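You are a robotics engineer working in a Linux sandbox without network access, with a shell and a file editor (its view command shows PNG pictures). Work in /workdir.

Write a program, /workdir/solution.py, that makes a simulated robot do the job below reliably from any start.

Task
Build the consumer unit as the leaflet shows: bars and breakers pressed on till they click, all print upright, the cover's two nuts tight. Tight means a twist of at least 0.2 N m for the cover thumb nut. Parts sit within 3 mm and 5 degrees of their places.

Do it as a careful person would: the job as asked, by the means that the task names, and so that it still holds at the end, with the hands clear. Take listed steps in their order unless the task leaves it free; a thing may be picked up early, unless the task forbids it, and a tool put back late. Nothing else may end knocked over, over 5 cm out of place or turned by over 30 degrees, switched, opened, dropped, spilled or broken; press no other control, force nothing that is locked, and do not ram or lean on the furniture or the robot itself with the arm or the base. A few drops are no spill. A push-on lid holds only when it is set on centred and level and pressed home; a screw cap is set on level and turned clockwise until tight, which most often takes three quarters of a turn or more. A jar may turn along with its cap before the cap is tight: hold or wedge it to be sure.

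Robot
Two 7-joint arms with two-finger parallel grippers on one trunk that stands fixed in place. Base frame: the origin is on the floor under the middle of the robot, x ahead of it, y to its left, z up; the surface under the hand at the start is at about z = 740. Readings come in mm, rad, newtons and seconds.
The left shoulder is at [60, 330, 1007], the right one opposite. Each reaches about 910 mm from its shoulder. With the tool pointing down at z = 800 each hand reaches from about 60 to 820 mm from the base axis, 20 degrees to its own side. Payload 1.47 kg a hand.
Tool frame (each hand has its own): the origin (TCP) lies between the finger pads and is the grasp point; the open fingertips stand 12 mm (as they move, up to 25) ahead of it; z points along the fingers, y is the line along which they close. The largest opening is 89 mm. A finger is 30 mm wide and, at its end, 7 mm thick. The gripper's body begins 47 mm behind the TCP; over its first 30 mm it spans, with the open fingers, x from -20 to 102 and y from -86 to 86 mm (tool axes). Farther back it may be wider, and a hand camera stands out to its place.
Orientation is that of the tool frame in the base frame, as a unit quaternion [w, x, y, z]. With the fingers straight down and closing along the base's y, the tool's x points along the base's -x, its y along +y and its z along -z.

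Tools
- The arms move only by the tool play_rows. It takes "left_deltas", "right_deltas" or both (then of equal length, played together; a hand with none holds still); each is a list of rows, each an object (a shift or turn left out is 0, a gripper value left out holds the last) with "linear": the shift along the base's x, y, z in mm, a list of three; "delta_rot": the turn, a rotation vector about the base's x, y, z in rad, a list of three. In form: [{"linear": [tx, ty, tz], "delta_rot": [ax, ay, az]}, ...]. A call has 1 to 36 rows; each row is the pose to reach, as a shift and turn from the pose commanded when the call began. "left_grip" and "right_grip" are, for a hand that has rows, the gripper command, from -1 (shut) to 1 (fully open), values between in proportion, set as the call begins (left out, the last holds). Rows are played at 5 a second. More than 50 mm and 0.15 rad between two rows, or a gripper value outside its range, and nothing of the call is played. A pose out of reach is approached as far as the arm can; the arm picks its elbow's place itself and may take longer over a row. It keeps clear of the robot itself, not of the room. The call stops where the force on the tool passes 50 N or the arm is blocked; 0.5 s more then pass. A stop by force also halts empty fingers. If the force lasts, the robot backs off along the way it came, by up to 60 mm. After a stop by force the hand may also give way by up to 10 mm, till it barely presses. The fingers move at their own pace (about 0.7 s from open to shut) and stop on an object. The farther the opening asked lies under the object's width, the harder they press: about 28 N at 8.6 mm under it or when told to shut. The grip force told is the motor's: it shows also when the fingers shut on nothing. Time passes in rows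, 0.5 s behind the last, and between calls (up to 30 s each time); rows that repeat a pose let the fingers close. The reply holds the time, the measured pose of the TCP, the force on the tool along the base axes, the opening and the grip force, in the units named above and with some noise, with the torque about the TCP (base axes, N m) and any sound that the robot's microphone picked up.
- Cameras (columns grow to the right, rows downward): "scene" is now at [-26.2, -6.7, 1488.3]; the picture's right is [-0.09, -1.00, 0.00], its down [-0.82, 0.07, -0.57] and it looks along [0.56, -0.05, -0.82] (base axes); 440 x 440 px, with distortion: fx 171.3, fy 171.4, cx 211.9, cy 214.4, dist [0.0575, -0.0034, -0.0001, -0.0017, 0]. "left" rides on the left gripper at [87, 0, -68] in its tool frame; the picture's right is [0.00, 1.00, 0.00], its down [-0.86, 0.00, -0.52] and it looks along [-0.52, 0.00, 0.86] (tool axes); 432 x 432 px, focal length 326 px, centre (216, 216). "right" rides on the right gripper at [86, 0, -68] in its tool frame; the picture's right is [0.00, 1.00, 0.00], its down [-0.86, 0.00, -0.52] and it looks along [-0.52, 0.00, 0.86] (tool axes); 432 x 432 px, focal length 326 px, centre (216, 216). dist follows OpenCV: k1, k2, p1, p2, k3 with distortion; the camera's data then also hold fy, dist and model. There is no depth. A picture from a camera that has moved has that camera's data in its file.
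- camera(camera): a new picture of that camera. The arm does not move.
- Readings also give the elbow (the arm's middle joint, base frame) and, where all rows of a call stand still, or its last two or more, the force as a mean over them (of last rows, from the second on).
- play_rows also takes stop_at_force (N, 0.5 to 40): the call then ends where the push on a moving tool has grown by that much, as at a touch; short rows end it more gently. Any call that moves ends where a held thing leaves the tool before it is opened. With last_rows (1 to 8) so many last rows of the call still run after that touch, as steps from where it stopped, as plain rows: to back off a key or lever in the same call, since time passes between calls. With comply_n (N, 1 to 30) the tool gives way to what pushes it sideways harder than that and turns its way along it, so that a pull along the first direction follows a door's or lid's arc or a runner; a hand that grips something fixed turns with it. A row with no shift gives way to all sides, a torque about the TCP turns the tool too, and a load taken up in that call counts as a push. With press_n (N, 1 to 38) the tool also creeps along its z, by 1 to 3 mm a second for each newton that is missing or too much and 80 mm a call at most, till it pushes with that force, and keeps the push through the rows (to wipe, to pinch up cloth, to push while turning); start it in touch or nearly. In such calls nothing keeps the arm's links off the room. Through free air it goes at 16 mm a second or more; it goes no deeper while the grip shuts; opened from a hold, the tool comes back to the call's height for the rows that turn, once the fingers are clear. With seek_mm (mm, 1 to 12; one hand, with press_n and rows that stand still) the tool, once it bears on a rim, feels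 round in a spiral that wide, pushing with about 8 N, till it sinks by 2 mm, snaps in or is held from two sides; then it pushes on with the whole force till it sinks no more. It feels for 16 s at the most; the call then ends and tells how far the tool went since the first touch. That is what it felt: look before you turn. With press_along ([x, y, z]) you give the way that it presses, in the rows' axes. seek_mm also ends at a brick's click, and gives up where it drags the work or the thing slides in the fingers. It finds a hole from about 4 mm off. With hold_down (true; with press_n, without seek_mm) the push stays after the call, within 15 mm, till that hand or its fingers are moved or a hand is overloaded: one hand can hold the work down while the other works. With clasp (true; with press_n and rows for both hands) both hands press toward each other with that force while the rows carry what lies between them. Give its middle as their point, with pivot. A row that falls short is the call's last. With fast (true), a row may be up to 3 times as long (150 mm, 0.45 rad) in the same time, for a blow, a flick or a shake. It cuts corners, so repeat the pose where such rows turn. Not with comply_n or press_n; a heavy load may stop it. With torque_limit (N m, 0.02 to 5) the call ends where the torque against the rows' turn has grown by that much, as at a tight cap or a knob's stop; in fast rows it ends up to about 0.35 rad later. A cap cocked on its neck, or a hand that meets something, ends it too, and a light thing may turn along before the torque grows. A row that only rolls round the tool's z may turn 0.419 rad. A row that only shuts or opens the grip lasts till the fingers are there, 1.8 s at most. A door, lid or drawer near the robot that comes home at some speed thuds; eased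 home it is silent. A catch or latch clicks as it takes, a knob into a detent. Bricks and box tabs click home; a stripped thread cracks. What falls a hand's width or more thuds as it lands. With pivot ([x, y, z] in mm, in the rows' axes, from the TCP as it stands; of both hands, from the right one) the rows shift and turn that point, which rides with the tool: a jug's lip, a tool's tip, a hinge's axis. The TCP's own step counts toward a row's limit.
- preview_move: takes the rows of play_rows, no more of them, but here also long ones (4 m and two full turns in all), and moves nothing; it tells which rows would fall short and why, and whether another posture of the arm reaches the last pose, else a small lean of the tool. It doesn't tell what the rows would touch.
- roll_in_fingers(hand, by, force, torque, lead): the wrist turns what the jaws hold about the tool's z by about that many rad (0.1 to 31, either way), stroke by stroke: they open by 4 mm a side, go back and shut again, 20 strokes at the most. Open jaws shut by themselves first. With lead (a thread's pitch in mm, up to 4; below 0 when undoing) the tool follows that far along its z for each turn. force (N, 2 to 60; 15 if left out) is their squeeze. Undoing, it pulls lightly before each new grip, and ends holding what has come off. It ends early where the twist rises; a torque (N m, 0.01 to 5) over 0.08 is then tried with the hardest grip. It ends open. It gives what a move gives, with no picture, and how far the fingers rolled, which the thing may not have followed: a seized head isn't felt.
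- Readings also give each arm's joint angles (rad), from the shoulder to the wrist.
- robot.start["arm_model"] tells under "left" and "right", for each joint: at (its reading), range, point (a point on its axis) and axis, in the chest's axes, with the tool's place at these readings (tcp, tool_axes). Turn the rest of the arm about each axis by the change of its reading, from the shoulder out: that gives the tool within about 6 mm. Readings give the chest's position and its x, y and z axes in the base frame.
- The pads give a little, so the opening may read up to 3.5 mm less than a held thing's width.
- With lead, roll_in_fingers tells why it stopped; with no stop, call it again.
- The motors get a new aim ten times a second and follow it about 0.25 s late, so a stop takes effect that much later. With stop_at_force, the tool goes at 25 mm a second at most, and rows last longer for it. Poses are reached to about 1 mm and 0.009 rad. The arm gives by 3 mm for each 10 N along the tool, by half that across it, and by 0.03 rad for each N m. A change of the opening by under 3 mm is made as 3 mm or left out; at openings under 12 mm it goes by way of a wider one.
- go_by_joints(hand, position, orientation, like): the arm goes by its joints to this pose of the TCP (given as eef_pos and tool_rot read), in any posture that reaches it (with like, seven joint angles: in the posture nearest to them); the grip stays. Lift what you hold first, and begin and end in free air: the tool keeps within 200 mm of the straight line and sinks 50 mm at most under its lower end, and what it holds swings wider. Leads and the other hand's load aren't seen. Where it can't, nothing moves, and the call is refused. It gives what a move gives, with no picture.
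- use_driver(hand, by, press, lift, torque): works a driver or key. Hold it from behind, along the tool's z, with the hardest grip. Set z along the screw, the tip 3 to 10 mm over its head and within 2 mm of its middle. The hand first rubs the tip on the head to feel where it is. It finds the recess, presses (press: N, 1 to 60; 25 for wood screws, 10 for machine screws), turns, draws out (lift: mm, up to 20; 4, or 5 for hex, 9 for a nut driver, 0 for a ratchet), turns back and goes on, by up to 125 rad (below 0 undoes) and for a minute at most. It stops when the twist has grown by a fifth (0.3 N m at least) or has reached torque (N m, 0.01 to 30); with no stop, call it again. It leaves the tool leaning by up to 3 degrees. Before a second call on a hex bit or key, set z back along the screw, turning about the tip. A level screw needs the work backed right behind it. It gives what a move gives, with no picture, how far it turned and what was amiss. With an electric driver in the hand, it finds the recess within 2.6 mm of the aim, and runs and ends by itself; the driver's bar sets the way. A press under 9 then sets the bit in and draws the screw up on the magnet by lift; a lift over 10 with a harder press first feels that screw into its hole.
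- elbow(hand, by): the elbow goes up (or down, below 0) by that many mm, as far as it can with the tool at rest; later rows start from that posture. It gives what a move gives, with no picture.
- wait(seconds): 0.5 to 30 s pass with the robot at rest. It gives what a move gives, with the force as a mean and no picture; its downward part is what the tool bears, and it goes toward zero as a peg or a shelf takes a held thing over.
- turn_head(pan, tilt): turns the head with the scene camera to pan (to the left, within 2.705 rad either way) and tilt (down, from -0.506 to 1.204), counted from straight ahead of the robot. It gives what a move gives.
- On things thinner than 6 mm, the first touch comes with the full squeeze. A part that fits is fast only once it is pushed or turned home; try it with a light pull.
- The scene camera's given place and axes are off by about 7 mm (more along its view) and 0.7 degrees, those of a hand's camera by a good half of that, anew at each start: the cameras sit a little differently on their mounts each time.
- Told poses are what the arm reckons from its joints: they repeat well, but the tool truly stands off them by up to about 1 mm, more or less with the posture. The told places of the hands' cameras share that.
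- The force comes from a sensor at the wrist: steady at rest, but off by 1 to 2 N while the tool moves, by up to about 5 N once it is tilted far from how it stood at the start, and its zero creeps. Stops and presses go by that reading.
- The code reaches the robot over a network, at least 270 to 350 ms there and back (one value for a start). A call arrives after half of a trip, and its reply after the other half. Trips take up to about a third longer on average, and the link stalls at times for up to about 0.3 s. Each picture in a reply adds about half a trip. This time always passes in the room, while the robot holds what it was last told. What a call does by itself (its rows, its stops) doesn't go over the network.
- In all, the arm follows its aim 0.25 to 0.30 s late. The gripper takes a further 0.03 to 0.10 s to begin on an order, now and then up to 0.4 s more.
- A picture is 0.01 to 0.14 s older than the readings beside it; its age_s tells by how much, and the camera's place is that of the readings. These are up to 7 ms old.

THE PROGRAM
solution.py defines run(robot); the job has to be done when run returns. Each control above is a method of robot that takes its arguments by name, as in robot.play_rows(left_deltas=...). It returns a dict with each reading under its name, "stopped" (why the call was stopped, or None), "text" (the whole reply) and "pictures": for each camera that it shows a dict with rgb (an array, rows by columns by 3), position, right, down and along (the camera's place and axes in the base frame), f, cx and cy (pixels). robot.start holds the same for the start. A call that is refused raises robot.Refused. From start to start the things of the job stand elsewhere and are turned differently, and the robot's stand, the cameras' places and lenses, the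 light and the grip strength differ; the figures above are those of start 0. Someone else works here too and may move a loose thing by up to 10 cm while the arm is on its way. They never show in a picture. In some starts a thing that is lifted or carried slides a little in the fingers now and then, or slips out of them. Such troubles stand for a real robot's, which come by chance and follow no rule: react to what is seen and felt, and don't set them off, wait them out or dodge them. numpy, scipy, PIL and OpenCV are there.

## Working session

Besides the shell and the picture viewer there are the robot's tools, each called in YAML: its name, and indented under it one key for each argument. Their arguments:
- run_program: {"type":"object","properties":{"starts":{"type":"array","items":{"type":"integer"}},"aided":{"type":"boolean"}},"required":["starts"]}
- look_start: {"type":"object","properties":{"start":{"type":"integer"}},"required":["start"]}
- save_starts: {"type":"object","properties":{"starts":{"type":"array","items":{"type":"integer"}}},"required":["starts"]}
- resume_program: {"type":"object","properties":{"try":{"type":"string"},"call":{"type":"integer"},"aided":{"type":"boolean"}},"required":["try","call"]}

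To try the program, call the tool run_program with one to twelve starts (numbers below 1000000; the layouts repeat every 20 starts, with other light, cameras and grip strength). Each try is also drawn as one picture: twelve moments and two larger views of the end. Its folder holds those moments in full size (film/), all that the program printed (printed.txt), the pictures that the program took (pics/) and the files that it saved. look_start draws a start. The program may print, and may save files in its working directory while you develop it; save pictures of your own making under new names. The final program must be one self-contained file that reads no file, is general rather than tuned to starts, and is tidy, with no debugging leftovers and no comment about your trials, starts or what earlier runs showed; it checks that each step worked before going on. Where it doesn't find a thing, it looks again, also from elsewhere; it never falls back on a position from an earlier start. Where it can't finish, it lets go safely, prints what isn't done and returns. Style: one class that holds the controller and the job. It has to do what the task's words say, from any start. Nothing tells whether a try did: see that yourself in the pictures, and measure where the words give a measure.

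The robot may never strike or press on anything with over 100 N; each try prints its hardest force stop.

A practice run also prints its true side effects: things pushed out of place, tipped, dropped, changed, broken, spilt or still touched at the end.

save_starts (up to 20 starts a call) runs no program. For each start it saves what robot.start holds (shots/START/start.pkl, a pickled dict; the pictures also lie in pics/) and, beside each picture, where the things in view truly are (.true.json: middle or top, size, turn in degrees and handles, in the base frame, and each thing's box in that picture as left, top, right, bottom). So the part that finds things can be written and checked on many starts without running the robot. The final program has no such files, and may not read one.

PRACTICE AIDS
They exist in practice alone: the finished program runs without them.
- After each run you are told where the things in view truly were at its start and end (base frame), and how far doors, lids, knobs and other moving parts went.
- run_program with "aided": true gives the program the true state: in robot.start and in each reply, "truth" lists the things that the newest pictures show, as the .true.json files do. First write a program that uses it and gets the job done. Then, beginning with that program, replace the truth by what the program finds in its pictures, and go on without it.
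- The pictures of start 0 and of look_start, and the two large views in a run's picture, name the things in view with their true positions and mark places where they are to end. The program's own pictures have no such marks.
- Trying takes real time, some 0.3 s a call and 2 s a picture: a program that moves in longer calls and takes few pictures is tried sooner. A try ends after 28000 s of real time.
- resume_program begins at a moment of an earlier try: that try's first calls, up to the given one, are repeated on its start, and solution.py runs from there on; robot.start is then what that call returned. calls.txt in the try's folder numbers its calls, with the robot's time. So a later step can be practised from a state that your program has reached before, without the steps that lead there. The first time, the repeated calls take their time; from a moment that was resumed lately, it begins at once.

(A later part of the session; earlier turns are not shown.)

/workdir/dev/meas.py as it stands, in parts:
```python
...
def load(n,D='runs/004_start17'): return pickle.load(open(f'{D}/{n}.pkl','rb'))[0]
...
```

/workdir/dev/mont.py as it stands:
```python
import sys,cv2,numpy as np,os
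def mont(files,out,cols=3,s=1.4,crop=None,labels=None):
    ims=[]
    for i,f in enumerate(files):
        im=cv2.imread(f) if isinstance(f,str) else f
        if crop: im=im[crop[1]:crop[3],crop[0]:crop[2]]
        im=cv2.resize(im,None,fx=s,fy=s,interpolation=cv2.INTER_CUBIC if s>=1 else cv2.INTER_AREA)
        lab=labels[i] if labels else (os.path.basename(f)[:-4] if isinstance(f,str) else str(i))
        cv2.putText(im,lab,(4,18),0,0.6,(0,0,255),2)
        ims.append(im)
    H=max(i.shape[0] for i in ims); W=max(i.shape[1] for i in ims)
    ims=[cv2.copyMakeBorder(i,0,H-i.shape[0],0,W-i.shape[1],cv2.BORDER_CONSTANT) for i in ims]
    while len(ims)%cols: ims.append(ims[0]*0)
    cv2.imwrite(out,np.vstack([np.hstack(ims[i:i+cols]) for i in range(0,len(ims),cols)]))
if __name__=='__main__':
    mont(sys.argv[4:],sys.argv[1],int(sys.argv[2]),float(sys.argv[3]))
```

run_program:
  starts: [24,25,26,27,28,29,30,31,32,33,34,35]
  aided: true

```text
start 24: the program ran to its end; ended at 28 s after 17 calls; force stops 0; side effects: none; picture: runs/010_start24/film.png
truly, at the start (base frame, mm): consumer unit base middle [452.0, -6.0, 776.0], turned -87.0 degrees; consumer unit cover middle [366.0, -365.0, 750.0], turned 27.0 degrees; neutral terminal bar middle [483.0, -178.0, 747.0], turned 161.0 degrees; earth terminal bar middle [250.0, 93.0, 747.0], turned -53.0 degrees; insulated busbar middle [323.0, 45.0, 753.0], turned -89.0 degrees; main switch module middle [272.0, 221.0, 758.0], turned 128.0 degrees; earth leakage module middle [613.0, -62.0, 758.0], turned 155.0 degrees; hob breaker module middle [433.0, 405.0, 749.0], turned -59.0 degrees; oven breaker module middle [613.0, 317.0, 749.0], turned 31.0 degrees; socket breaker module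 middle [387.0, 228.0, 749.0], turned 162.0 degrees; fridge breaker module middle [317.0, 501.0, 749.0], turned 177.0 degrees; light breaker module middle [317.0, 376.0, 749.0], turned 96.0 degrees; cover thumb nut middle [312.0, -181.0, 748.0], turned 93.0 degrees; cover thumb nut middle [597.0, -273.0, 748.0], turned 162.0 degrees; leaflet middle [782.0, -37.0, 873.0], turned -91.0 degrees
truly, at the end (base frame, mm): consumer unit base middle [452.0, -6.0, 776.0], turned -87.0 degrees; consumer unit cover middle [366.0, -365.0, 750.0], turned 27.0 degrees; neutral terminal bar middle [483.0, -178.0, 747.0], turned 161.0 degrees; earth terminal bar middle [250.0, 93.0, 747.0], turned -53.0 degrees; insulated busbar middle [323.0, 45.0, 753.0], turned -89.0 degrees; main switch module middle [272.0, 221.0, 758.0], turned 128.0 degrees; earth leakage module middle [613.0, -62.0, 758.0], turned 155.0 degrees; hob breaker module middle [433.0, 405.0, 749.0], turned -59.0 degrees; oven breaker module middle [613.0, 317.0, 749.0], turned 31.0 degrees; socket breaker module middle [387.0, 228.0, 749.0], turned 162.0 degrees; fridge breaker module middle [317.0, 501.0, 749.0], turned 177.0 degrees; light breaker module middle [317.0, 376.0, 749.0], turned 96.0 degrees; cover thumb nut middle [312.0, -181.0, 748.0], turned 93.0 degrees; cover thumb nut middle [597.0, -273.0, 748.0], turned 162.0 degrees

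start 25: the program ran to its end; ended at 28 s after 17 calls; force stops 0; side effects: none; picture: runs/010_start25/film.png
truly, at the start (base frame, mm): consumer unit base middle [556.0, -68.0, 776.0], turned -86.0 degrees; consumer unit cover middle [478.0, -458.0, 750.0], turned -8.0 degrees; neutral terminal bar middle [376.0, 94.0, 747.0], turned 75.0 degrees; earth terminal bar middle [396.0, -261.0, 747.0], turned -165.0 degrees; insulated busbar middle [382.0, -45.0, 753.0], turned -103.0 degrees; main switch module middle [475.0, 130.0, 758.0], turned -19.0 degrees; earth leakage module middle [713.0, 124.0, 758.0], turned -179.0 degrees; hob breaker module middle [408.0, 429.0, 749.0], turned 7.0 degrees; oven breaker module middle [340.0, 242.0, 749.0], turned -178.0 degrees; socket breaker module middle [638.0, 240.0, 749.0], turned -129.0 degrees; fridge breaker module middle [492.0, 281.0, 749.0], turned -173.0 degrees; light breaker module middle [612.0, 126.0, 749.0], turned -78.0 degrees; cover thumb nut middle [539.0, -282.0, 748.0], turned -135.0 degrees; cover thumb nut middle [700.0, -283.0, 748.0], turned -1.0 degrees
truly, at the end (base frame, mm): consumer unit base middle [556.0, -68.0, 776.0], turned -86.0 degrees; consumer unit cover middle [478.0, -458.0, 750.0], turned -8.0 degrees; neutral terminal bar middle [376.0, 94.0, 747.0], turned 75.0 degrees; earth terminal bar middle [396.0, -261.0, 747.0], turned -165.0 degrees; insulated busbar middle [382.0, -45.0, 753.0], turned -103.0 degrees; main switch module middle [475.0, 130.0, 758.0], turned -19.0 degrees; earth leakage module middle [713.0, 124.0, 758.0], turned -179.0 degrees; hob breaker module middle [408.0, 429.0, 749.0], turned 7.0 degrees; oven breaker module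 middle [340.0, 242.0, 749.0], turned -178.0 degrees; socket breaker module middle [638.0, 240.0, 749.0], turned -129.0 degrees; fridge breaker module middle [492.0, 281.0, 749.0], turned -173.0 degrees; light breaker module middle [612.0, 126.0, 749.0], turned -78.0 degrees; cover thumb nut middle [539.0, -282.0, 748.0], turned -135.0 degrees; cover thumb nut middle [700.0, -283.0, 748.0], turned -1.0 degrees

start 26: the program ran to its end; ended at 32 s after 17 calls; force stops 0; side effects: none; picture: runs/010_start26/film.png
truly, at the start (base frame, mm): consumer unit base middle [500.0, -24.0, 776.0], turned -87.0 degrees; consumer unit cover middle [502.0, -381.0, 750.0], turned -1.0 degrees; neutral terminal bar middle [350.0, -77.0, 747.0], turned 87.0 degrees; earth terminal bar middle [342.0, 77.0, 747.0], turned 62.0 degrees; insulated busbar middle [301.0, -163.0, 746.0], turned -87.0 degrees; main switch module middle [593.0, 196.0, 758.0], turned 69.0 degrees; earth leakage module middle [310.0, 229.0, 758.0], turned -32.0 degrees; hob breaker module middle [481.0, 263.0, 749.0], turned 180.0 degrees; oven breaker module middle [582.0, 336.0, 775.0], turned 57.0 degrees; socket breaker module middle [444.0, 422.0, 749.0], turned 98.0 degrees; fridge breaker module middle [450.0, 149.0, 749.0], turned 94.0 degrees; light breaker module middle [646.0, -94.0, 749.0], turned 178.0 degrees; cover thumb nut middle [703.0, -277.0, 748.0], turned -118.0 degrees; cover thumb nut middle [559.0, -235.0, 748.0], turned 131.0 degrees; leaflet middle [819.0, 3.0, 873.0], turned -95.0 degrees
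truly, at the end (base frame, mm): consumer unit base middle [500.0, -24.0, 776.0], turned -87.0 degrees; consumer unit cover middle [502.0, -381.0, 750.0], turned -1.0 degrees; neutral terminal bar middle [350.0, -77.0, 747.0], turned 87.0 degrees; earth terminal bar middle [342.0, 77.0, 747.0], turned 62.0 degrees; insulated busbar middle [301.0, -163.0, 746.0], turned -87.0 degrees; main switch module middle [593.0, 196.0, 758.0], turned 69.0 degrees; earth leakage module middle [310.0, 229.0, 758.0], turned -32.0 degrees; hob breaker module middle [481.0, 263.0, 749.0], turned 180.0 degrees; oven breaker module middle [582.0, 336.0, 775.0], turned 57.0 degrees; socket breaker module middle [444.0, 422.0, 749.0], turned 98.0 degrees; fridge breaker module middle [450.0, 149.0, 749.0], turned 94.0 degrees; light breaker module middle [646.0, -94.0, 749.0], turned 178.0 degrees; cover thumb nut middle [703.0, -277.0, 748.0], turned -118.0 degrees; cover thumb nut middle [559.0, -235.0, 748.0], turned 131.0 degrees

start 27: the program ran to its end; ended at 27 s after 17 calls; force stops 0; side effects: none; picture: runs/010_start27/film.png
truly, at the start (base frame, mm): consumer unit base middle [497.0, -136.0, 776.0], turned 13.0 degrees; consumer unit cover middle [389.0, -435.0, 750.0], turned -90.0 degrees; neutral terminal bar middle [254.0, -230.0, 747.0], turned 83.0 degrees; earth terminal bar middle [272.0, -58.0, 747.0], turned -89.0 degrees; insulated busbar middle [315.0, -202.0, 753.0], turned -105.0 degrees; main switch module middle [361.0, 359.0, 758.0], turned 27.0 degrees; earth leakage module middle [540.0, 256.0, 758.0], turned -90.0 degrees; hob breaker module middle [237.0, 44.0, 749.0], turned -144.0 degrees; oven breaker module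 middle [556.0, 81.0, 749.0], turned -161.0 degrees; socket breaker module middle [308.0, 136.0, 749.0], turned -65.0 degrees; fridge breaker module middle [427.0, 158.0, 749.0], turned -74.0 degrees; light breaker module middle [301.0, 246.0, 749.0], turned 5.0 degrees; cover thumb nut middle [626.0, -332.0, 748.0], turned 160.0 degrees; cover thumb nut middle [578.0, -400.0, 748.0], turned -178.0 degrees; leaflet middle [786.0, -62.0, 873.0], turned -92.0 degrees
truly, at the end (base frame, mm): consumer unit base middle [497.0, -136.0, 776.0], turned 13.0 degrees; consumer unit cover middle [389.0, -435.0, 750.0], turned -90.0 degrees; neutral terminal bar middle [254.0, -230.0, 747.0], turned 83.0 degrees; earth terminal bar middle [272.0, -58.0, 747.0], turned -89.0 degrees; insulated busbar middle [315.0, -202.0, 753.0], turned -105.0 degrees; main switch module middle [361.0, 359.0, 758.0], turned 27.0 degrees; earth leakage module middle [540.0, 256.0, 758.0], turned -90.0 degrees; hob breaker module middle [237.0, 44.0, 749.0], turned -144.0 degrees; oven breaker module middle [556.0, 81.0, 749.0], turned -161.0 degrees; socket breaker module middle [308.0, 136.0, 749.0], turned -65.0 degrees; fridge breaker module middle [427.0, 158.0, 749.0], turned -74.0 degrees; light breaker module middle [301.0, 246.0, 749.0], turned 5.0 degrees; cover thumb nut middle [626.0, -332.0, 748.0], turned 160.0 degrees; cover thumb nut middle [578.0, -400.0, 748.0], turned -178.0 degrees

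start 28: the program ran to its end; ended at 30 s after 17 calls; force stops 0; side effects: none; picture: runs/010_start28/film.png
truly, at the start (base frame, mm): consumer unit base middle [588.0, -51.0, 776.0], turned -19.0 degrees; consumer unit cover middle [460.0, -373.0, 750.0], turned -84.0 degrees; neutral terminal bar middle [351.0, -152.0, 747.0], turned -75.0 degrees; earth terminal bar middle [355.0, 10.0, 747.0], turned -137.0 degrees; insulated busbar middle [418.0, -50.0, 753.0], turned -90.0 degrees; main switch module middle [372.0, 113.0, 758.0], turned 109.0 degrees; earth leakage module middle [683.0, 165.0, 758.0], turned -72.0 degrees; hob breaker module middle [608.0, 346.0, 749.0], turned -141.0 degrees; oven breaker module middle [515.0, 216.0, 749.0], turned -155.0 degrees; socket breaker module middle [393.0, 214.0, 749.0], turned -93.0 degrees; fridge breaker module middle [562.0, 129.0, 749.0], turned -53.0 degrees; light breaker module middle [530.0, 468.0, 749.0], turned 34.0 degrees; cover thumb nut middle [616.0, -305.0, 748.0], turned -73.0 degrees; cover thumb nut middle [642.0, -232.0, 748.0], turned -177.0 degrees; leaflet middle [877.0, 9.0, 873.0], turned -98.0 degrees
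truly, at the end (base frame, mm): consumer unit base middle [588.0, -51.0, 776.0], turned -19.0 degrees; consumer unit cover middle [460.0, -373.0, 750.0], turned -84.0 degrees; neutral terminal bar middle [351.0, -152.0, 747.0], turned -75.0 degrees; earth terminal bar middle [355.0, 10.0, 747.0], turned -137.0 degrees; insulated busbar middle [418.0, -50.0, 753.0], turned -90.0 degrees; main switch module middle [372.0, 113.0, 758.0], turned 109.0 degrees; earth leakage module middle [683.0, 165.0, 758.0], turned -72.0 degrees; hob breaker module middle [608.0, 346.0, 749.0], turned -141.0 degrees; oven breaker module middle [515.0, 216.0, 749.0], turned -155.0 degrees; socket breaker module middle [393.0, 214.0, 749.0], turned -93.0 degrees; fridge breaker module middle [562.0, 129.0, 749.0], turned -53.0 degrees; light breaker module middle [530.0, 468.0, 749.0], turned 34.0 degrees

start 29: the program ran to its end; ended at 28 s after 17 calls; force stops 0; side effects: none; picture: runs/010_start29/film.png
truly, at the start (base frame, mm): consumer unit base middle [498.0, -130.0, 776.0], turned -97.0 degrees; consumer unit cover middle [401.0, -481.0, 750.0], turned -160.0 degrees; neutral terminal bar middle [261.0, -269.0, 747.0], turned 68.0 degrees; earth terminal bar middle [340.0, 33.0, 747.0], turned -114.0 degrees; insulated busbar middle [529.0, 80.0, 746.0], turned 175.0 degrees; main switch module middle [457.0, 182.0, 758.0], turned -75.0 degrees; earth leakage module middle [591.0, 187.0, 758.0], turned 105.0 degrees; hob breaker module middle [261.0, 272.0, 749.0], turned -27.0 degrees; oven breaker module middle [310.0, 143.0, 749.0], turned -171.0 degrees; socket breaker module middle [559.0, 314.0, 749.0], turned 160.0 degrees; fridge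 breaker module middle [296.0, -69.0, 749.0], turned -83.0 degrees; light breaker module middle [378.0, 341.0, 749.0], turned -164.0 degrees; cover thumb nut middle [330.0, -258.0, 748.0], turned 53.0 degrees; cover thumb nut middle [670.0, -400.0, 748.0], turned -152.0 degrees
truly, at the end (base frame, mm): consumer unit base middle [498.0, -130.0, 776.0], turned -97.0 degrees; consumer unit cover middle [401.0, -481.0, 750.0], turned -160.0 degrees; neutral terminal bar middle [261.0, -269.0, 747.0], turned 68.0 degrees; earth terminal bar middle [340.0, 33.0, 747.0], turned -114.0 degrees; insulated busbar middle [529.0, 80.0, 746.0], turned 175.0 degrees; main switch module middle [457.0, 182.0, 758.0], turned -75.0 degrees; earth leakage module middle [591.0, 187.0, 758.0], turned 105.0 degrees; hob breaker module middle [261.0, 272.0, 749.0], turned -27.0 degrees; oven breaker module middle [310.0, 143.0, 749.0], turned -171.0 degrees; socket breaker module middle [559.0, 314.0, 749.0], turned 160.0 degrees; fridge breaker module middle [296.0, -69.0, 749.0], turned -83.0 degrees; light breaker module middle [378.0, 341.0, 749.0], turned -164.0 degrees; cover thumb nut middle [330.0, -258.0, 748.0], turned 53.0 degrees; cover thumb nut middle [670.0, -400.0, 748.0], turned -152.0 degrees

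start 30: the program ran to its end; ended at 29 s after 17 calls; force stops 0; side effects: none; picture: runs/010_start30/film.png
truly, at the start (base frame, mm): consumer unit base middle [453.0, -122.0, 776.0], turned -83.0 degrees; consumer unit cover middle [406.0, -458.0, 750.0], turned -63.0 degrees; neutral terminal bar middle [473.0, 70.0, 747.0], turned -111.0 degrees; earth terminal bar middle [266.0, 93.0, 747.0], turned -66.0 degrees; insulated busbar middle [292.0, -158.0, 753.0], turned -92.0 degrees; main switch module middle [469.0, 228.0, 758.0], turned -150.0 degrees; earth leakage module middle [568.0, 75.0, 758.0], turned 163.0 degrees; hob breaker module middle [223.0, 208.0, 749.0], turned -178.0 degrees; oven breaker module middle [375.0, 87.0, 749.0], turned 135.0 degrees; socket breaker module middle [326.0, 245.0, 775.0], turned -154.0 degrees; fridge breaker module middle [338.0, 354.0, 749.0], turned -67.0 degrees; light breaker module middle [614.0, 191.0, 749.0], turned 16.0 degrees; cover thumb nut middle [579.0, -309.0, 748.0], turned 6.0 degrees; leaflet middle [786.0, -105.0, 873.0], turned -98.0 degrees
truly, at the end (base frame, mm): consumer unit base middle [453.0, -122.0, 776.0], turned -83.0 degrees; consumer unit cover middle [406.0, -458.0, 750.0], turned -63.0 degrees; neutral terminal bar middle [473.0, 70.0, 747.0], turned -111.0 degrees; earth terminal bar middle [266.0, 93.0, 747.0], turned -66.0 degrees; insulated busbar middle [292.0, -158.0, 753.0], turned -92.0 degrees; main switch module middle [469.0, 228.0, 758.0], turned -150.0 degrees; earth leakage module middle [568.0, 75.0, 758.0], turned 163.0 degrees; hob breaker module middle [223.0, 208.0, 749.0], turned -178.0 degrees; oven breaker module middle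 [375.0, 87.0, 749.0], turned 135.0 degrees; socket breaker module middle [326.0, 245.0, 775.0], turned -154.0 degrees; fridge breaker module middle [338.0, 354.0, 749.0], turned -67.0 degrees; light breaker module middle [614.0, 191.0, 749.0], turned 16.0 degrees; cover thumb nut middle [579.0, -309.0, 748.0], turned 6.0 degrees; cover thumb nut middle [714.0, -417.0, 748.0], turned 55.0 degrees

start 31: the program ran to its end; ended at 30 s after 17 calls; force stops 0; side effects: none; picture: runs/010_start31/film.png
truly, at the start (base frame, mm): consumer unit base middle [552.0, -165.0, 776.0], turned -74.0 degrees; consumer unit cover middle [433.0, -463.0, 750.0], turned 80.0 degrees; neutral terminal bar middle [292.0, -191.0, 747.0], turned -105.0 degrees; earth terminal bar middle [319.0, -93.0, 753.0], turned -85.0 degrees; insulated busbar middle [352.0, -162.0, 753.0], turned -89.0 degrees; main switch module middle [354.0, 124.0, 758.0], turned 24.0 degrees; earth leakage module middle [547.0, 286.0, 758.0], turned 73.0 degrees; hob breaker module middle [521.0, 59.0, 749.0], turned 128.0 degrees; oven breaker module middle [333.0, -9.0, 749.0], turned 75.0 degrees; socket breaker module middle [282.0, 94.0, 749.0], turned -160.0 degrees; fridge breaker module middle [327.0, 332.0, 749.0], turned -163.0 degrees; light breaker module middle [665.0, 92.0, 749.0], turned -7.0 degrees; cover thumb nut middle [632.0, -357.0, 748.0], turned -154.0 degrees; cover thumb nut middle [363.0, -294.0, 748.0], turned -154.0 degrees; leaflet middle [823.0, -217.0, 873.0], turned -86.0 degrees
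truly, at the end (base frame, mm): consumer unit base middle [552.0, -165.0, 776.0], turned -74.0 degrees; consumer unit cover middle [433.0, -463.0, 750.0], turned 80.0 degrees; neutral terminal bar middle [292.0, -191.0, 747.0], turned -105.0 degrees; earth terminal bar middle [319.0, -93.0, 753.0], turned -85.0 degrees; insulated busbar middle [352.0, -162.0, 753.0], turned -89.0 degrees; main switch module middle [354.0, 124.0, 758.0], turned 24.0 degrees; earth leakage module middle [547.0, 286.0, 758.0], turned 73.0 degrees; hob breaker module middle [521.0, 59.0, 749.0], turned 128.0 degrees; oven breaker module middle [333.0, -9.0, 749.0], turned 75.0 degrees; socket breaker module middle [282.0, 94.0, 749.0], turned -160.0 degrees; fridge breaker module middle [327.0, 332.0, 749.0], turned -163.0 degrees; light breaker module middle [665.0, 92.0, 749.0], turned -7.0 degrees; cover thumb nut middle [632.0, -357.0, 748.0], turned -154.0 degrees; cover thumb nut middle [363.0, -294.0, 748.0], turned -154.0 degrees

start 32: the program ran to its end; ended at 27 s after 17 calls; force stops 0; side effects: none; picture: runs/010_start32/film.png
truly, at the start (base frame, mm): consumer unit base middle [527.0, -177.0, 776.0], turned -88.0 degrees; consumer unit cover middle [427.0, -478.0, 750.0], turned -32.0 degrees; neutral terminal bar middle [317.0, -229.0, 747.0], turned 145.0 degrees; earth terminal bar middle [363.0, -53.0, 747.0], turned -138.0 degrees; insulated busbar middle [278.0, -20.0, 746.0], turned -88.0 degrees; main switch module middle [593.0, 304.0, 758.0], turned -160.0 degrees; earth leakage module middle [615.0, 23.0, 758.0], turned -7.0 degrees; hob breaker module middle [545.0, 148.0, 749.0], turned 84.0 degrees; oven breaker module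 middle [396.0, 98.0, 749.0], turned 61.0 degrees; socket breaker module middle [390.0, 358.0, 749.0], turned 148.0 degrees; fridge breaker module middle [330.0, -138.0, 749.0], turned 82.0 degrees; light breaker module middle [363.0, 221.0, 749.0], turned -137.0 degrees; cover thumb nut middle [673.0, -320.0, 748.0], turned -92.0 degrees; cover thumb nut middle [633.0, -455.0, 748.0], turned -39.0 degrees; leaflet middle [823.0, -225.0, 873.0], turned -83.0 degrees
truly, at the end (base frame, mm): consumer unit base middle [527.0, -177.0, 776.0], turned -88.0 degrees; consumer unit cover middle [427.0, -478.0, 750.0], turned -32.0 degrees; neutral terminal bar middle [317.0, -229.0, 747.0], turned 145.0 degrees; earth terminal bar middle [363.0, -53.0, 747.0], turned -138.0 degrees; insulated busbar middle [278.0, -20.0, 746.0], turned -88.0 degrees; main switch module middle [593.0, 304.0, 758.0], turned -160.0 degrees; earth leakage module middle [615.0, 23.0, 758.0], turned -7.0 degrees; hob breaker module middle [545.0, 148.0, 749.0], turned 84.0 degrees; oven breaker module middle [396.0, 98.0, 749.0], turned 61.0 degrees; socket breaker module middle [390.0, 358.0, 749.0], turned 148.0 degrees; fridge breaker module middle [330.0, -138.0, 749.0], turned 82.0 degrees; light breaker module middle [363.0, 221.0, 749.0], turned -137.0 degrees; cover thumb nut middle [673.0, -320.0, 748.0], turned -92.0 degrees; cover thumb nut middle [633.0, -455.0, 748.0], turned -39.0 degrees

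start 33: the program ran to its end; ended at 30 s after 17 calls; force stops 0; side effects: none; picture: runs/010_start33/film.png
truly, at the start (base frame, mm): consumer unit base middle [695.0, -109.0, 776.0], turned 98.0 degrees; consumer unit cover middle [571.0, -390.0, 750.0], turned -83.0 degrees; neutral terminal bar middle [510.0, -163.0, 747.0], turned 62.0 degrees; earth terminal bar middle [482.0, 250.0, 747.0], turned -164.0 degrees; insulated busbar middle [683.0, 194.0, 746.0], turned -156.0 degrees; main switch module middle [752.0, 94.0, 758.0], turned 87.0 degrees; earth leakage module middle [613.0, 85.0, 758.0], turned -80.0 degrees; hob breaker module middle [449.0, 28.0, 749.0], turned 158.0 degrees; oven breaker module middle [832.0, 215.0, 749.0], turned -102.0 degrees; socket breaker module middle [570.0, 447.0, 749.0], turned -60.0 degrees; fridge breaker module middle [470.0, 141.0, 749.0], turned -87.0 degrees; light breaker module middle [565.0, 373.0, 749.0], turned -60.0 degrees; cover thumb nut middle [718.0, -405.0, 748.0], turned 179.0 degrees; cover thumb nut middle [841.0, -293.0, 748.0], turned -69.0 degrees
truly, at the end (base frame, mm): consumer unit base middle [695.0, -109.0, 776.0], turned 98.0 degrees; consumer unit cover middle [571.0, -390.0, 750.0], turned -83.0 degrees; neutral terminal bar middle [510.0, -163.0, 747.0], turned 62.0 degrees; earth terminal bar middle [482.0, 250.0, 747.0], turned -164.0 degrees; insulated busbar middle [683.0, 194.0, 746.0], turned -156.0 degrees; main switch module middle [752.0, 94.0, 758.0], turned 87.0 degrees; earth leakage module middle [613.0, 85.0, 758.0], turned -80.0 degrees; hob breaker module middle [449.0, 28.0, 749.0], turned 158.0 degrees; oven breaker module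 middle [832.0, 215.0, 749.0], turned -102.0 degrees; socket breaker module middle [570.0, 447.0, 749.0], turned -60.0 degrees; fridge breaker module middle [470.0, 141.0, 749.0], turned -87.0 degrees; light breaker module middle [565.0, 373.0, 749.0], turned -60.0 degrees; cover thumb nut middle [718.0, -405.0, 748.0], turned 179.0 degrees

start 34: the program ran to its end; ended at 26 s after 17 calls; force stops 0; side effects: none; picture: runs/010_start34/film.png
truly, at the start (base frame, mm): consumer unit base middle [552.0, -120.0, 776.0], turned -92.0 degrees; consumer unit cover middle [490.0, -417.0, 750.0], turned -134.0 degrees; neutral terminal bar middle [355.0, -206.0, 747.0], turned -16.0 degrees; earth terminal bar middle [390.0, 11.0, 747.0], turned -176.0 degrees; insulated busbar middle [418.0, -100.0, 753.0], turned -90.0 degrees; main switch module middle [644.0, 58.0, 758.0], turned 83.0 degrees; earth leakage module middle [365.0, 249.0, 758.0], turned 7.0 degrees; hob breaker module middle [419.0, 123.0, 749.0], turned 121.0 degrees; oven breaker module middle [658.0, 176.0, 749.0], turned -26.0 degrees; socket breaker module middle [540.0, 148.0, 749.0], turned -134.0 degrees; fridge breaker module middle [344.0, -76.0, 749.0], turned 134.0 degrees; light breaker module middle [526.0, 363.0, 749.0], turned 118.0 degrees; cover thumb nut middle [772.0, -380.0, 748.0], turned -14.0 degrees; cover thumb nut middle [707.0, -44.0, 748.0], turned -137.0 degrees
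truly, at the end (base frame, mm): consumer unit base middle [552.0, -120.0, 776.0], turned -92.0 degrees; consumer unit cover middle [490.0, -417.0, 750.0], turned -134.0 degrees; neutral terminal bar middle [355.0, -206.0, 747.0], turned -16.0 degrees; earth terminal bar middle [390.0, 11.0, 747.0], turned -176.0 degrees; insulated busbar middle [418.0, -100.0, 753.0], turned -90.0 degrees; main switch module middle [644.0, 58.0, 758.0], turned 83.0 degrees; earth leakage module middle [365.0, 249.0, 758.0], turned 7.0 degrees; hob breaker module middle [419.0, 123.0, 749.0], turned 121.0 degrees; oven breaker module middle [658.0, 176.0, 749.0], turned -26.0 degrees; socket breaker module middle [540.0, 148.0, 749.0], turned -134.0 degrees; fridge breaker module middle [344.0, -76.0, 749.0], turned 134.0 degrees; light breaker module middle [526.0, 363.0, 749.0], turned 118.0 degrees

start 35: the program ran to its end; ended at 27 s after 17 calls; force stops 0; side effects: none; picture: runs/010_start35/film.png
truly, at the start (base frame, mm): consumer unit base middle [515.0, -7.0, 776.0], turned -89.0 degrees; consumer unit cover middle [468.0, -290.0, 750.0], turned -86.0 degrees; neutral terminal bar middle [321.0, -127.0, 747.0], turned -76.0 degrees; earth terminal bar middle [540.0, 143.0, 747.0], turned 180.0 degrees; insulated busbar middle [372.0, 224.0, 746.0], turned 86.0 degrees; main switch module middle [344.0, 475.0, 758.0], turned -92.0 degrees; earth leakage module middle [567.0, 493.0, 758.0], turned -168.0 degrees; hob breaker module middle [543.0, 229.0, 749.0], turned -1.0 degrees; oven breaker module middle [288.0, 254.0, 749.0], turned -161.0 degrees; socket breaker module middle [595.0, 341.0, 749.0], turned -130.0 degrees; fridge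 breaker module middle [443.0, 226.0, 749.0], turned -170.0 degrees; light breaker module middle [286.0, 376.0, 749.0], turned -132.0 degrees; cover thumb nut middle [652.0, 50.0, 748.0], turned -102.0 degrees; cover thumb nut middle [691.0, -185.0, 748.0], turned 172.0 degrees; leaflet middle [823.0, 125.0, 873.0], turned -80.0 degrees
truly, at the end (base frame, mm): consumer unit base middle [515.0, -7.0, 776.0], turned -89.0 degrees; consumer unit cover middle [468.0, -290.0, 750.0], turned -86.0 degrees; neutral terminal bar middle [321.0, -127.0, 747.0], turned -76.0 degrees; earth terminal bar middle [540.0, 143.0, 747.0], turned 180.0 degrees; insulated busbar middle [372.0, 224.0, 746.0], turned 86.0 degrees; main switch module middle [344.0, 475.0, 758.0], turned -92.0 degrees; earth leakage module middle [567.0, 493.0, 758.0], turned -168.0 degrees; hob breaker module middle [543.0, 229.0, 749.0], turned -1.0 degrees; oven breaker module middle [288.0, 254.0, 749.0], turned -161.0 degrees; socket breaker module middle [595.0, 341.0, 749.0], turned -130.0 degrees; fridge breaker module middle [443.0, 226.0, 749.0], turned -170.0 degrees; light breaker module middle [286.0, 376.0, 749.0], turned -132.0 degrees; cover thumb nut middle [691.0, -185.0, 748.0], turned 172.0 degrees
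```

run_program:
  starts: [36,37,38,39]
  aided: true

```text
start 36: the program ran to its end; ended at 27 s after 17 calls; force stops 0; side effects: none; picture: runs/011_start36/film.png
truly, at the start (base frame, mm): consumer unit base middle [465.0, -200.0, 776.0], turned -90.0 degrees; consumer unit cover middle [470.0, -591.0, 750.0], turned 124.0 degrees; neutral terminal bar middle [285.0, -371.0, 747.0], turned -134.0 degrees; earth terminal bar middle [302.0, -111.0, 747.0], turned 60.0 degrees; insulated busbar middle [551.0, -21.0, 746.0], turned 180.0 degrees; main switch module middle [623.0, 152.0, 758.0], turned -37.0 degrees; earth leakage module middle [321.0, -222.0, 758.0], turned 85.0 degrees; hob breaker module middle [477.0, 236.0, 749.0], turned 143.0 degrees; oven breaker module middle [228.0, 69.0, 749.0], turned 146.0 degrees; socket breaker module middle [255.0, 229.0, 749.0], turned 5.0 degrees; fridge breaker module middle [392.0, 280.0, 775.0], turned 1.0 degrees; light breaker module middle [375.0, 52.0, 749.0], turned 82.0 degrees; cover thumb nut middle [627.0, -220.0, 748.0], turned 159.0 degrees; cover thumb nut middle [557.0, -400.0, 748.0], turned -54.0 degrees; leaflet middle [789.0, -207.0, 873.0], turned -95.0 degrees
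truly, at the end (base frame, mm): consumer unit base middle [465.0, -200.0, 776.0], turned -90.0 degrees; consumer unit cover middle [470.0, -591.0, 750.0], turned 124.0 degrees; neutral terminal bar middle [285.0, -371.0, 747.0], turned -134.0 degrees; earth terminal bar middle [302.0, -111.0, 747.0], turned 60.0 degrees; insulated busbar middle [551.0, -21.0, 746.0], turned 180.0 degrees; main switch module middle [623.0, 152.0, 758.0], turned -37.0 degrees; earth leakage module middle [321.0, -222.0, 758.0], turned 85.0 degrees; hob breaker module middle [477.0, 236.0, 749.0], turned 143.0 degrees; oven breaker module middle [228.0, 69.0, 749.0], turned 146.0 degrees; socket breaker module middle [255.0, 229.0, 749.0], turned 5.0 degrees; fridge breaker module middle [392.0, 280.0, 775.0], turned 1.0 degrees; light breaker module middle [375.0, 52.0, 749.0], turned 82.0 degrees; cover thumb nut middle [627.0, -220.0, 748.0], turned 159.0 degrees; cover thumb nut middle [557.0, -400.0, 748.0], turned -54.0 degrees

start 37: the program ran to its end; ended at 28 s after 17 calls; force stops 0; side effects: none; picture: runs/011_start37/film.png
truly, at the start (base frame, mm): consumer unit base middle [515.0, -100.0, 776.0], turned -90.0 degrees; consumer unit cover middle [469.0, -420.0, 750.0], turned 94.0 degrees; neutral terminal bar middle [327.0, 100.0, 747.0], turned -92.0 degrees; earth terminal bar middle [368.0, -223.0, 747.0], turned -70.0 degrees; insulated busbar middle [343.0, -39.0, 746.0], turned -102.0 degrees; main switch module middle [401.0, 145.0, 758.0], turned -89.0 degrees; earth leakage module middle [618.0, 169.0, 758.0], turned -139.0 degrees; hob breaker module middle [268.0, 100.0, 749.0], turned 160.0 degrees; oven breaker module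 middle [291.0, 204.0, 749.0], turned 113.0 degrees; socket breaker module middle [318.0, 291.0, 749.0], turned -56.0 degrees; fridge breaker module middle [480.0, 267.0, 775.0], turned 52.0 degrees; light breaker module middle [339.0, 396.0, 749.0], turned -80.0 degrees; cover thumb nut middle [681.0, -158.0, 748.0], turned -99.0 degrees; cover thumb nut middle [663.0, 6.0, 748.0], turned -10.0 degrees; leaflet middle [838.0, -148.0, 873.0], turned -84.0 degrees
truly, at the end (base frame, mm): consumer unit base middle [515.0, -100.0, 776.0], turned -90.0 degrees; consumer unit cover middle [469.0, -420.0, 750.0], turned 94.0 degrees; neutral terminal bar middle [327.0, 100.0, 747.0], turned -92.0 degrees; earth terminal bar middle [368.0, -223.0, 747.0], turned -70.0 degrees; insulated busbar middle [343.0, -39.0, 746.0], turned -102.0 degrees; main switch module middle [401.0, 145.0, 758.0], turned -89.0 degrees; earth leakage module middle [618.0, 169.0, 758.0], turned -139.0 degrees; hob breaker module middle [268.0, 100.0, 749.0], turned 160.0 degrees; oven breaker module middle [291.0, 204.0, 749.0], turned 113.0 degrees; socket breaker module middle [318.0, 291.0, 749.0], turned -56.0 degrees; fridge breaker module middle [480.0, 267.0, 775.0], turned 52.0 degrees; light breaker module middle [339.0, 396.0, 749.0], turned -80.0 degrees; cover thumb nut middle [681.0, -158.0, 748.0], turned -99.0 degrees; cover thumb nut middle [663.0, 6.0, 748.0], turned -10.0 degrees

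start 38: the program ran to its end; ended at 29 s after 17 calls; force stops 0; side effects: none; picture: runs/011_start38/film.png
truly, at the start (base frame, mm): consumer unit base middle [511.0, -26.0, 776.0], turned -91.0 degrees; consumer unit cover middle [406.0, -348.0, 750.0], turned -174.0 degrees; neutral terminal bar middle [362.0, -117.0, 747.0], turned 76.0 degrees; earth terminal bar middle [306.0, 91.0, 747.0], turned 80.0 degrees; insulated busbar middle [350.0, 148.0, 746.0], turned 90.0 degrees; main switch module middle [595.0, 442.0, 758.0], turned 68.0 degrees; earth leakage module middle [669.0, 6.0, 758.0], turned -171.0 degrees; hob breaker module middle [448.0, 381.0, 749.0], turned -149.0 degrees; oven breaker module middle [641.0, 193.0, 749.0], turned -22.0 degrees; socket breaker module middle [329.0, 430.0, 749.0], turned -80.0 degrees; fridge breaker module middle [428.0, 156.0, 749.0], turned 10.0 degrees; light breaker module middle [523.0, 268.0, 749.0], turned -87.0 degrees; cover thumb nut middle [685.0, -243.0, 748.0], turned 65.0 degrees; cover thumb nut middle [656.0, -142.0, 748.0], turned 87.0 degrees
truly, at the end (base frame, mm): consumer unit base middle [511.0, -26.0, 776.0], turned -91.0 degrees; consumer unit cover middle [406.0, -348.0, 750.0], turned -174.0 degrees; neutral terminal bar middle [362.0, -117.0, 747.0], turned 76.0 degrees; earth terminal bar middle [306.0, 91.0, 747.0], turned 80.0 degrees; insulated busbar middle [350.0, 148.0, 746.0], turned 90.0 degrees; main switch module middle [595.0, 442.0, 758.0], turned 68.0 degrees; earth leakage module middle [669.0, 6.0, 758.0], turned -171.0 degrees; hob breaker module middle [448.0, 381.0, 749.0], turned -149.0 degrees; oven breaker module middle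 [641.0, 193.0, 749.0], turned -22.0 degrees; socket breaker module middle [329.0, 430.0, 749.0], turned -80.0 degrees; fridge breaker module middle [428.0, 156.0, 749.0], turned 10.0 degrees; light breaker module middle [523.0, 268.0, 749.0], turned -87.0 degrees; cover thumb nut middle [685.0, -243.0, 748.0], turned 65.0 degrees

start 39: the program ran to its end; ended at 30 s after 17 calls; force stops 0; side effects: none; picture: runs/011_start39/film.png
truly, at the start (base frame, mm): consumer unit base middle [534.0, -16.0, 776.0], turned -164.0 degrees; consumer unit cover middle [455.0, -332.0, 750.0], turned -78.0 degrees; neutral terminal bar middle [326.0, -129.0, 747.0], turned 97.0 degrees; earth terminal bar middle [303.0, 45.0, 747.0], turned 7.0 degrees; insulated busbar middle [368.0, -4.0, 753.0], turned -89.0 degrees; main switch module middle [302.0, 143.0, 758.0], turned 170.0 degrees; earth leakage module middle [548.0, 217.0, 758.0], turned 1.0 degrees; hob breaker module middle [634.0, 338.0, 749.0], turned 169.0 degrees; oven breaker module middle [415.0, 277.0, 749.0], turned -60.0 degrees; socket breaker module middle [432.0, 389.0, 749.0], turned -58.0 degrees; fridge breaker module middle [415.0, 210.0, 749.0], turned 143.0 degrees; light breaker module middle [295.0, 401.0, 749.0], turned 137.0 degrees; cover thumb nut middle [291.0, -326.0, 748.0], turned -38.0 degrees; cover thumb nut middle [611.0, -210.0, 748.0], turned 116.0 degrees; tape measure middle [888.0, 458.0, 757.0], turned -120.0 degrees; leaflet middle [813.0, 32.0, 873.0], turned -89.0 degrees
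truly, at the end (base frame, mm): consumer unit base middle [534.0, -16.0, 776.0], turned -164.0 degrees; consumer unit cover middle [455.0, -332.0, 750.0], turned -78.0 degrees; neutral terminal bar middle [326.0, -129.0, 747.0], turned 97.0 degrees; earth terminal bar middle [303.0, 45.0, 747.0], turned 7.0 degrees; insulated busbar middle [368.0, -4.0, 753.0], turned -89.0 degrees; main switch module middle [302.0, 143.0, 758.0], turned 170.0 degrees; earth leakage module middle [548.0, 217.0, 758.0], turned 1.0 degrees; hob breaker module middle [634.0, 338.0, 749.0], turned 169.0 degrees; oven breaker module middle [415.0, 277.0, 749.0], turned -60.0 degrees; socket breaker module middle [432.0, 389.0, 749.0], turned -58.0 degrees; fridge breaker module middle [415.0, 210.0, 749.0], turned 143.0 degrees; light breaker module middle [295.0, 401.0, 749.0], turned 137.0 degrees; cover thumb nut middle [291.0, -326.0, 748.0], turned -38.0 degrees; cover thumb nut middle [611.0, -210.0, 748.0], turned 116.0 degrees
```

```bash
cd /workdir
python3 - <<'E'
import pickle,glob,sys
sys.path.insert(0,'dev')
from mont import mont
ims=[]
for s in (31,33):
    st,D=pickle.load(open(glob.glob(f'runs/*_start{s}/survey.pkl')[0],'rb'))
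    ims+=[D[i][1]['rgb'][:,:,::-1].copy() for i in (2,1,5,6,3,0,4,7)]
mont(ims,'v/a.png',4,1.0)
ims=[]
for s in range(20,40):
    st,D=pickle.load(open(glob.glob(f'runs/*_start{s}/survey.pkl')[0],'rb'))
    ims+=[D[0][1]['rgb'][:,:,::-1].copy()]
mont(ims,'v/b.png',5,.8,labels=[str(s) for s in range(20,40)])
E
```

```text
(no output)
```

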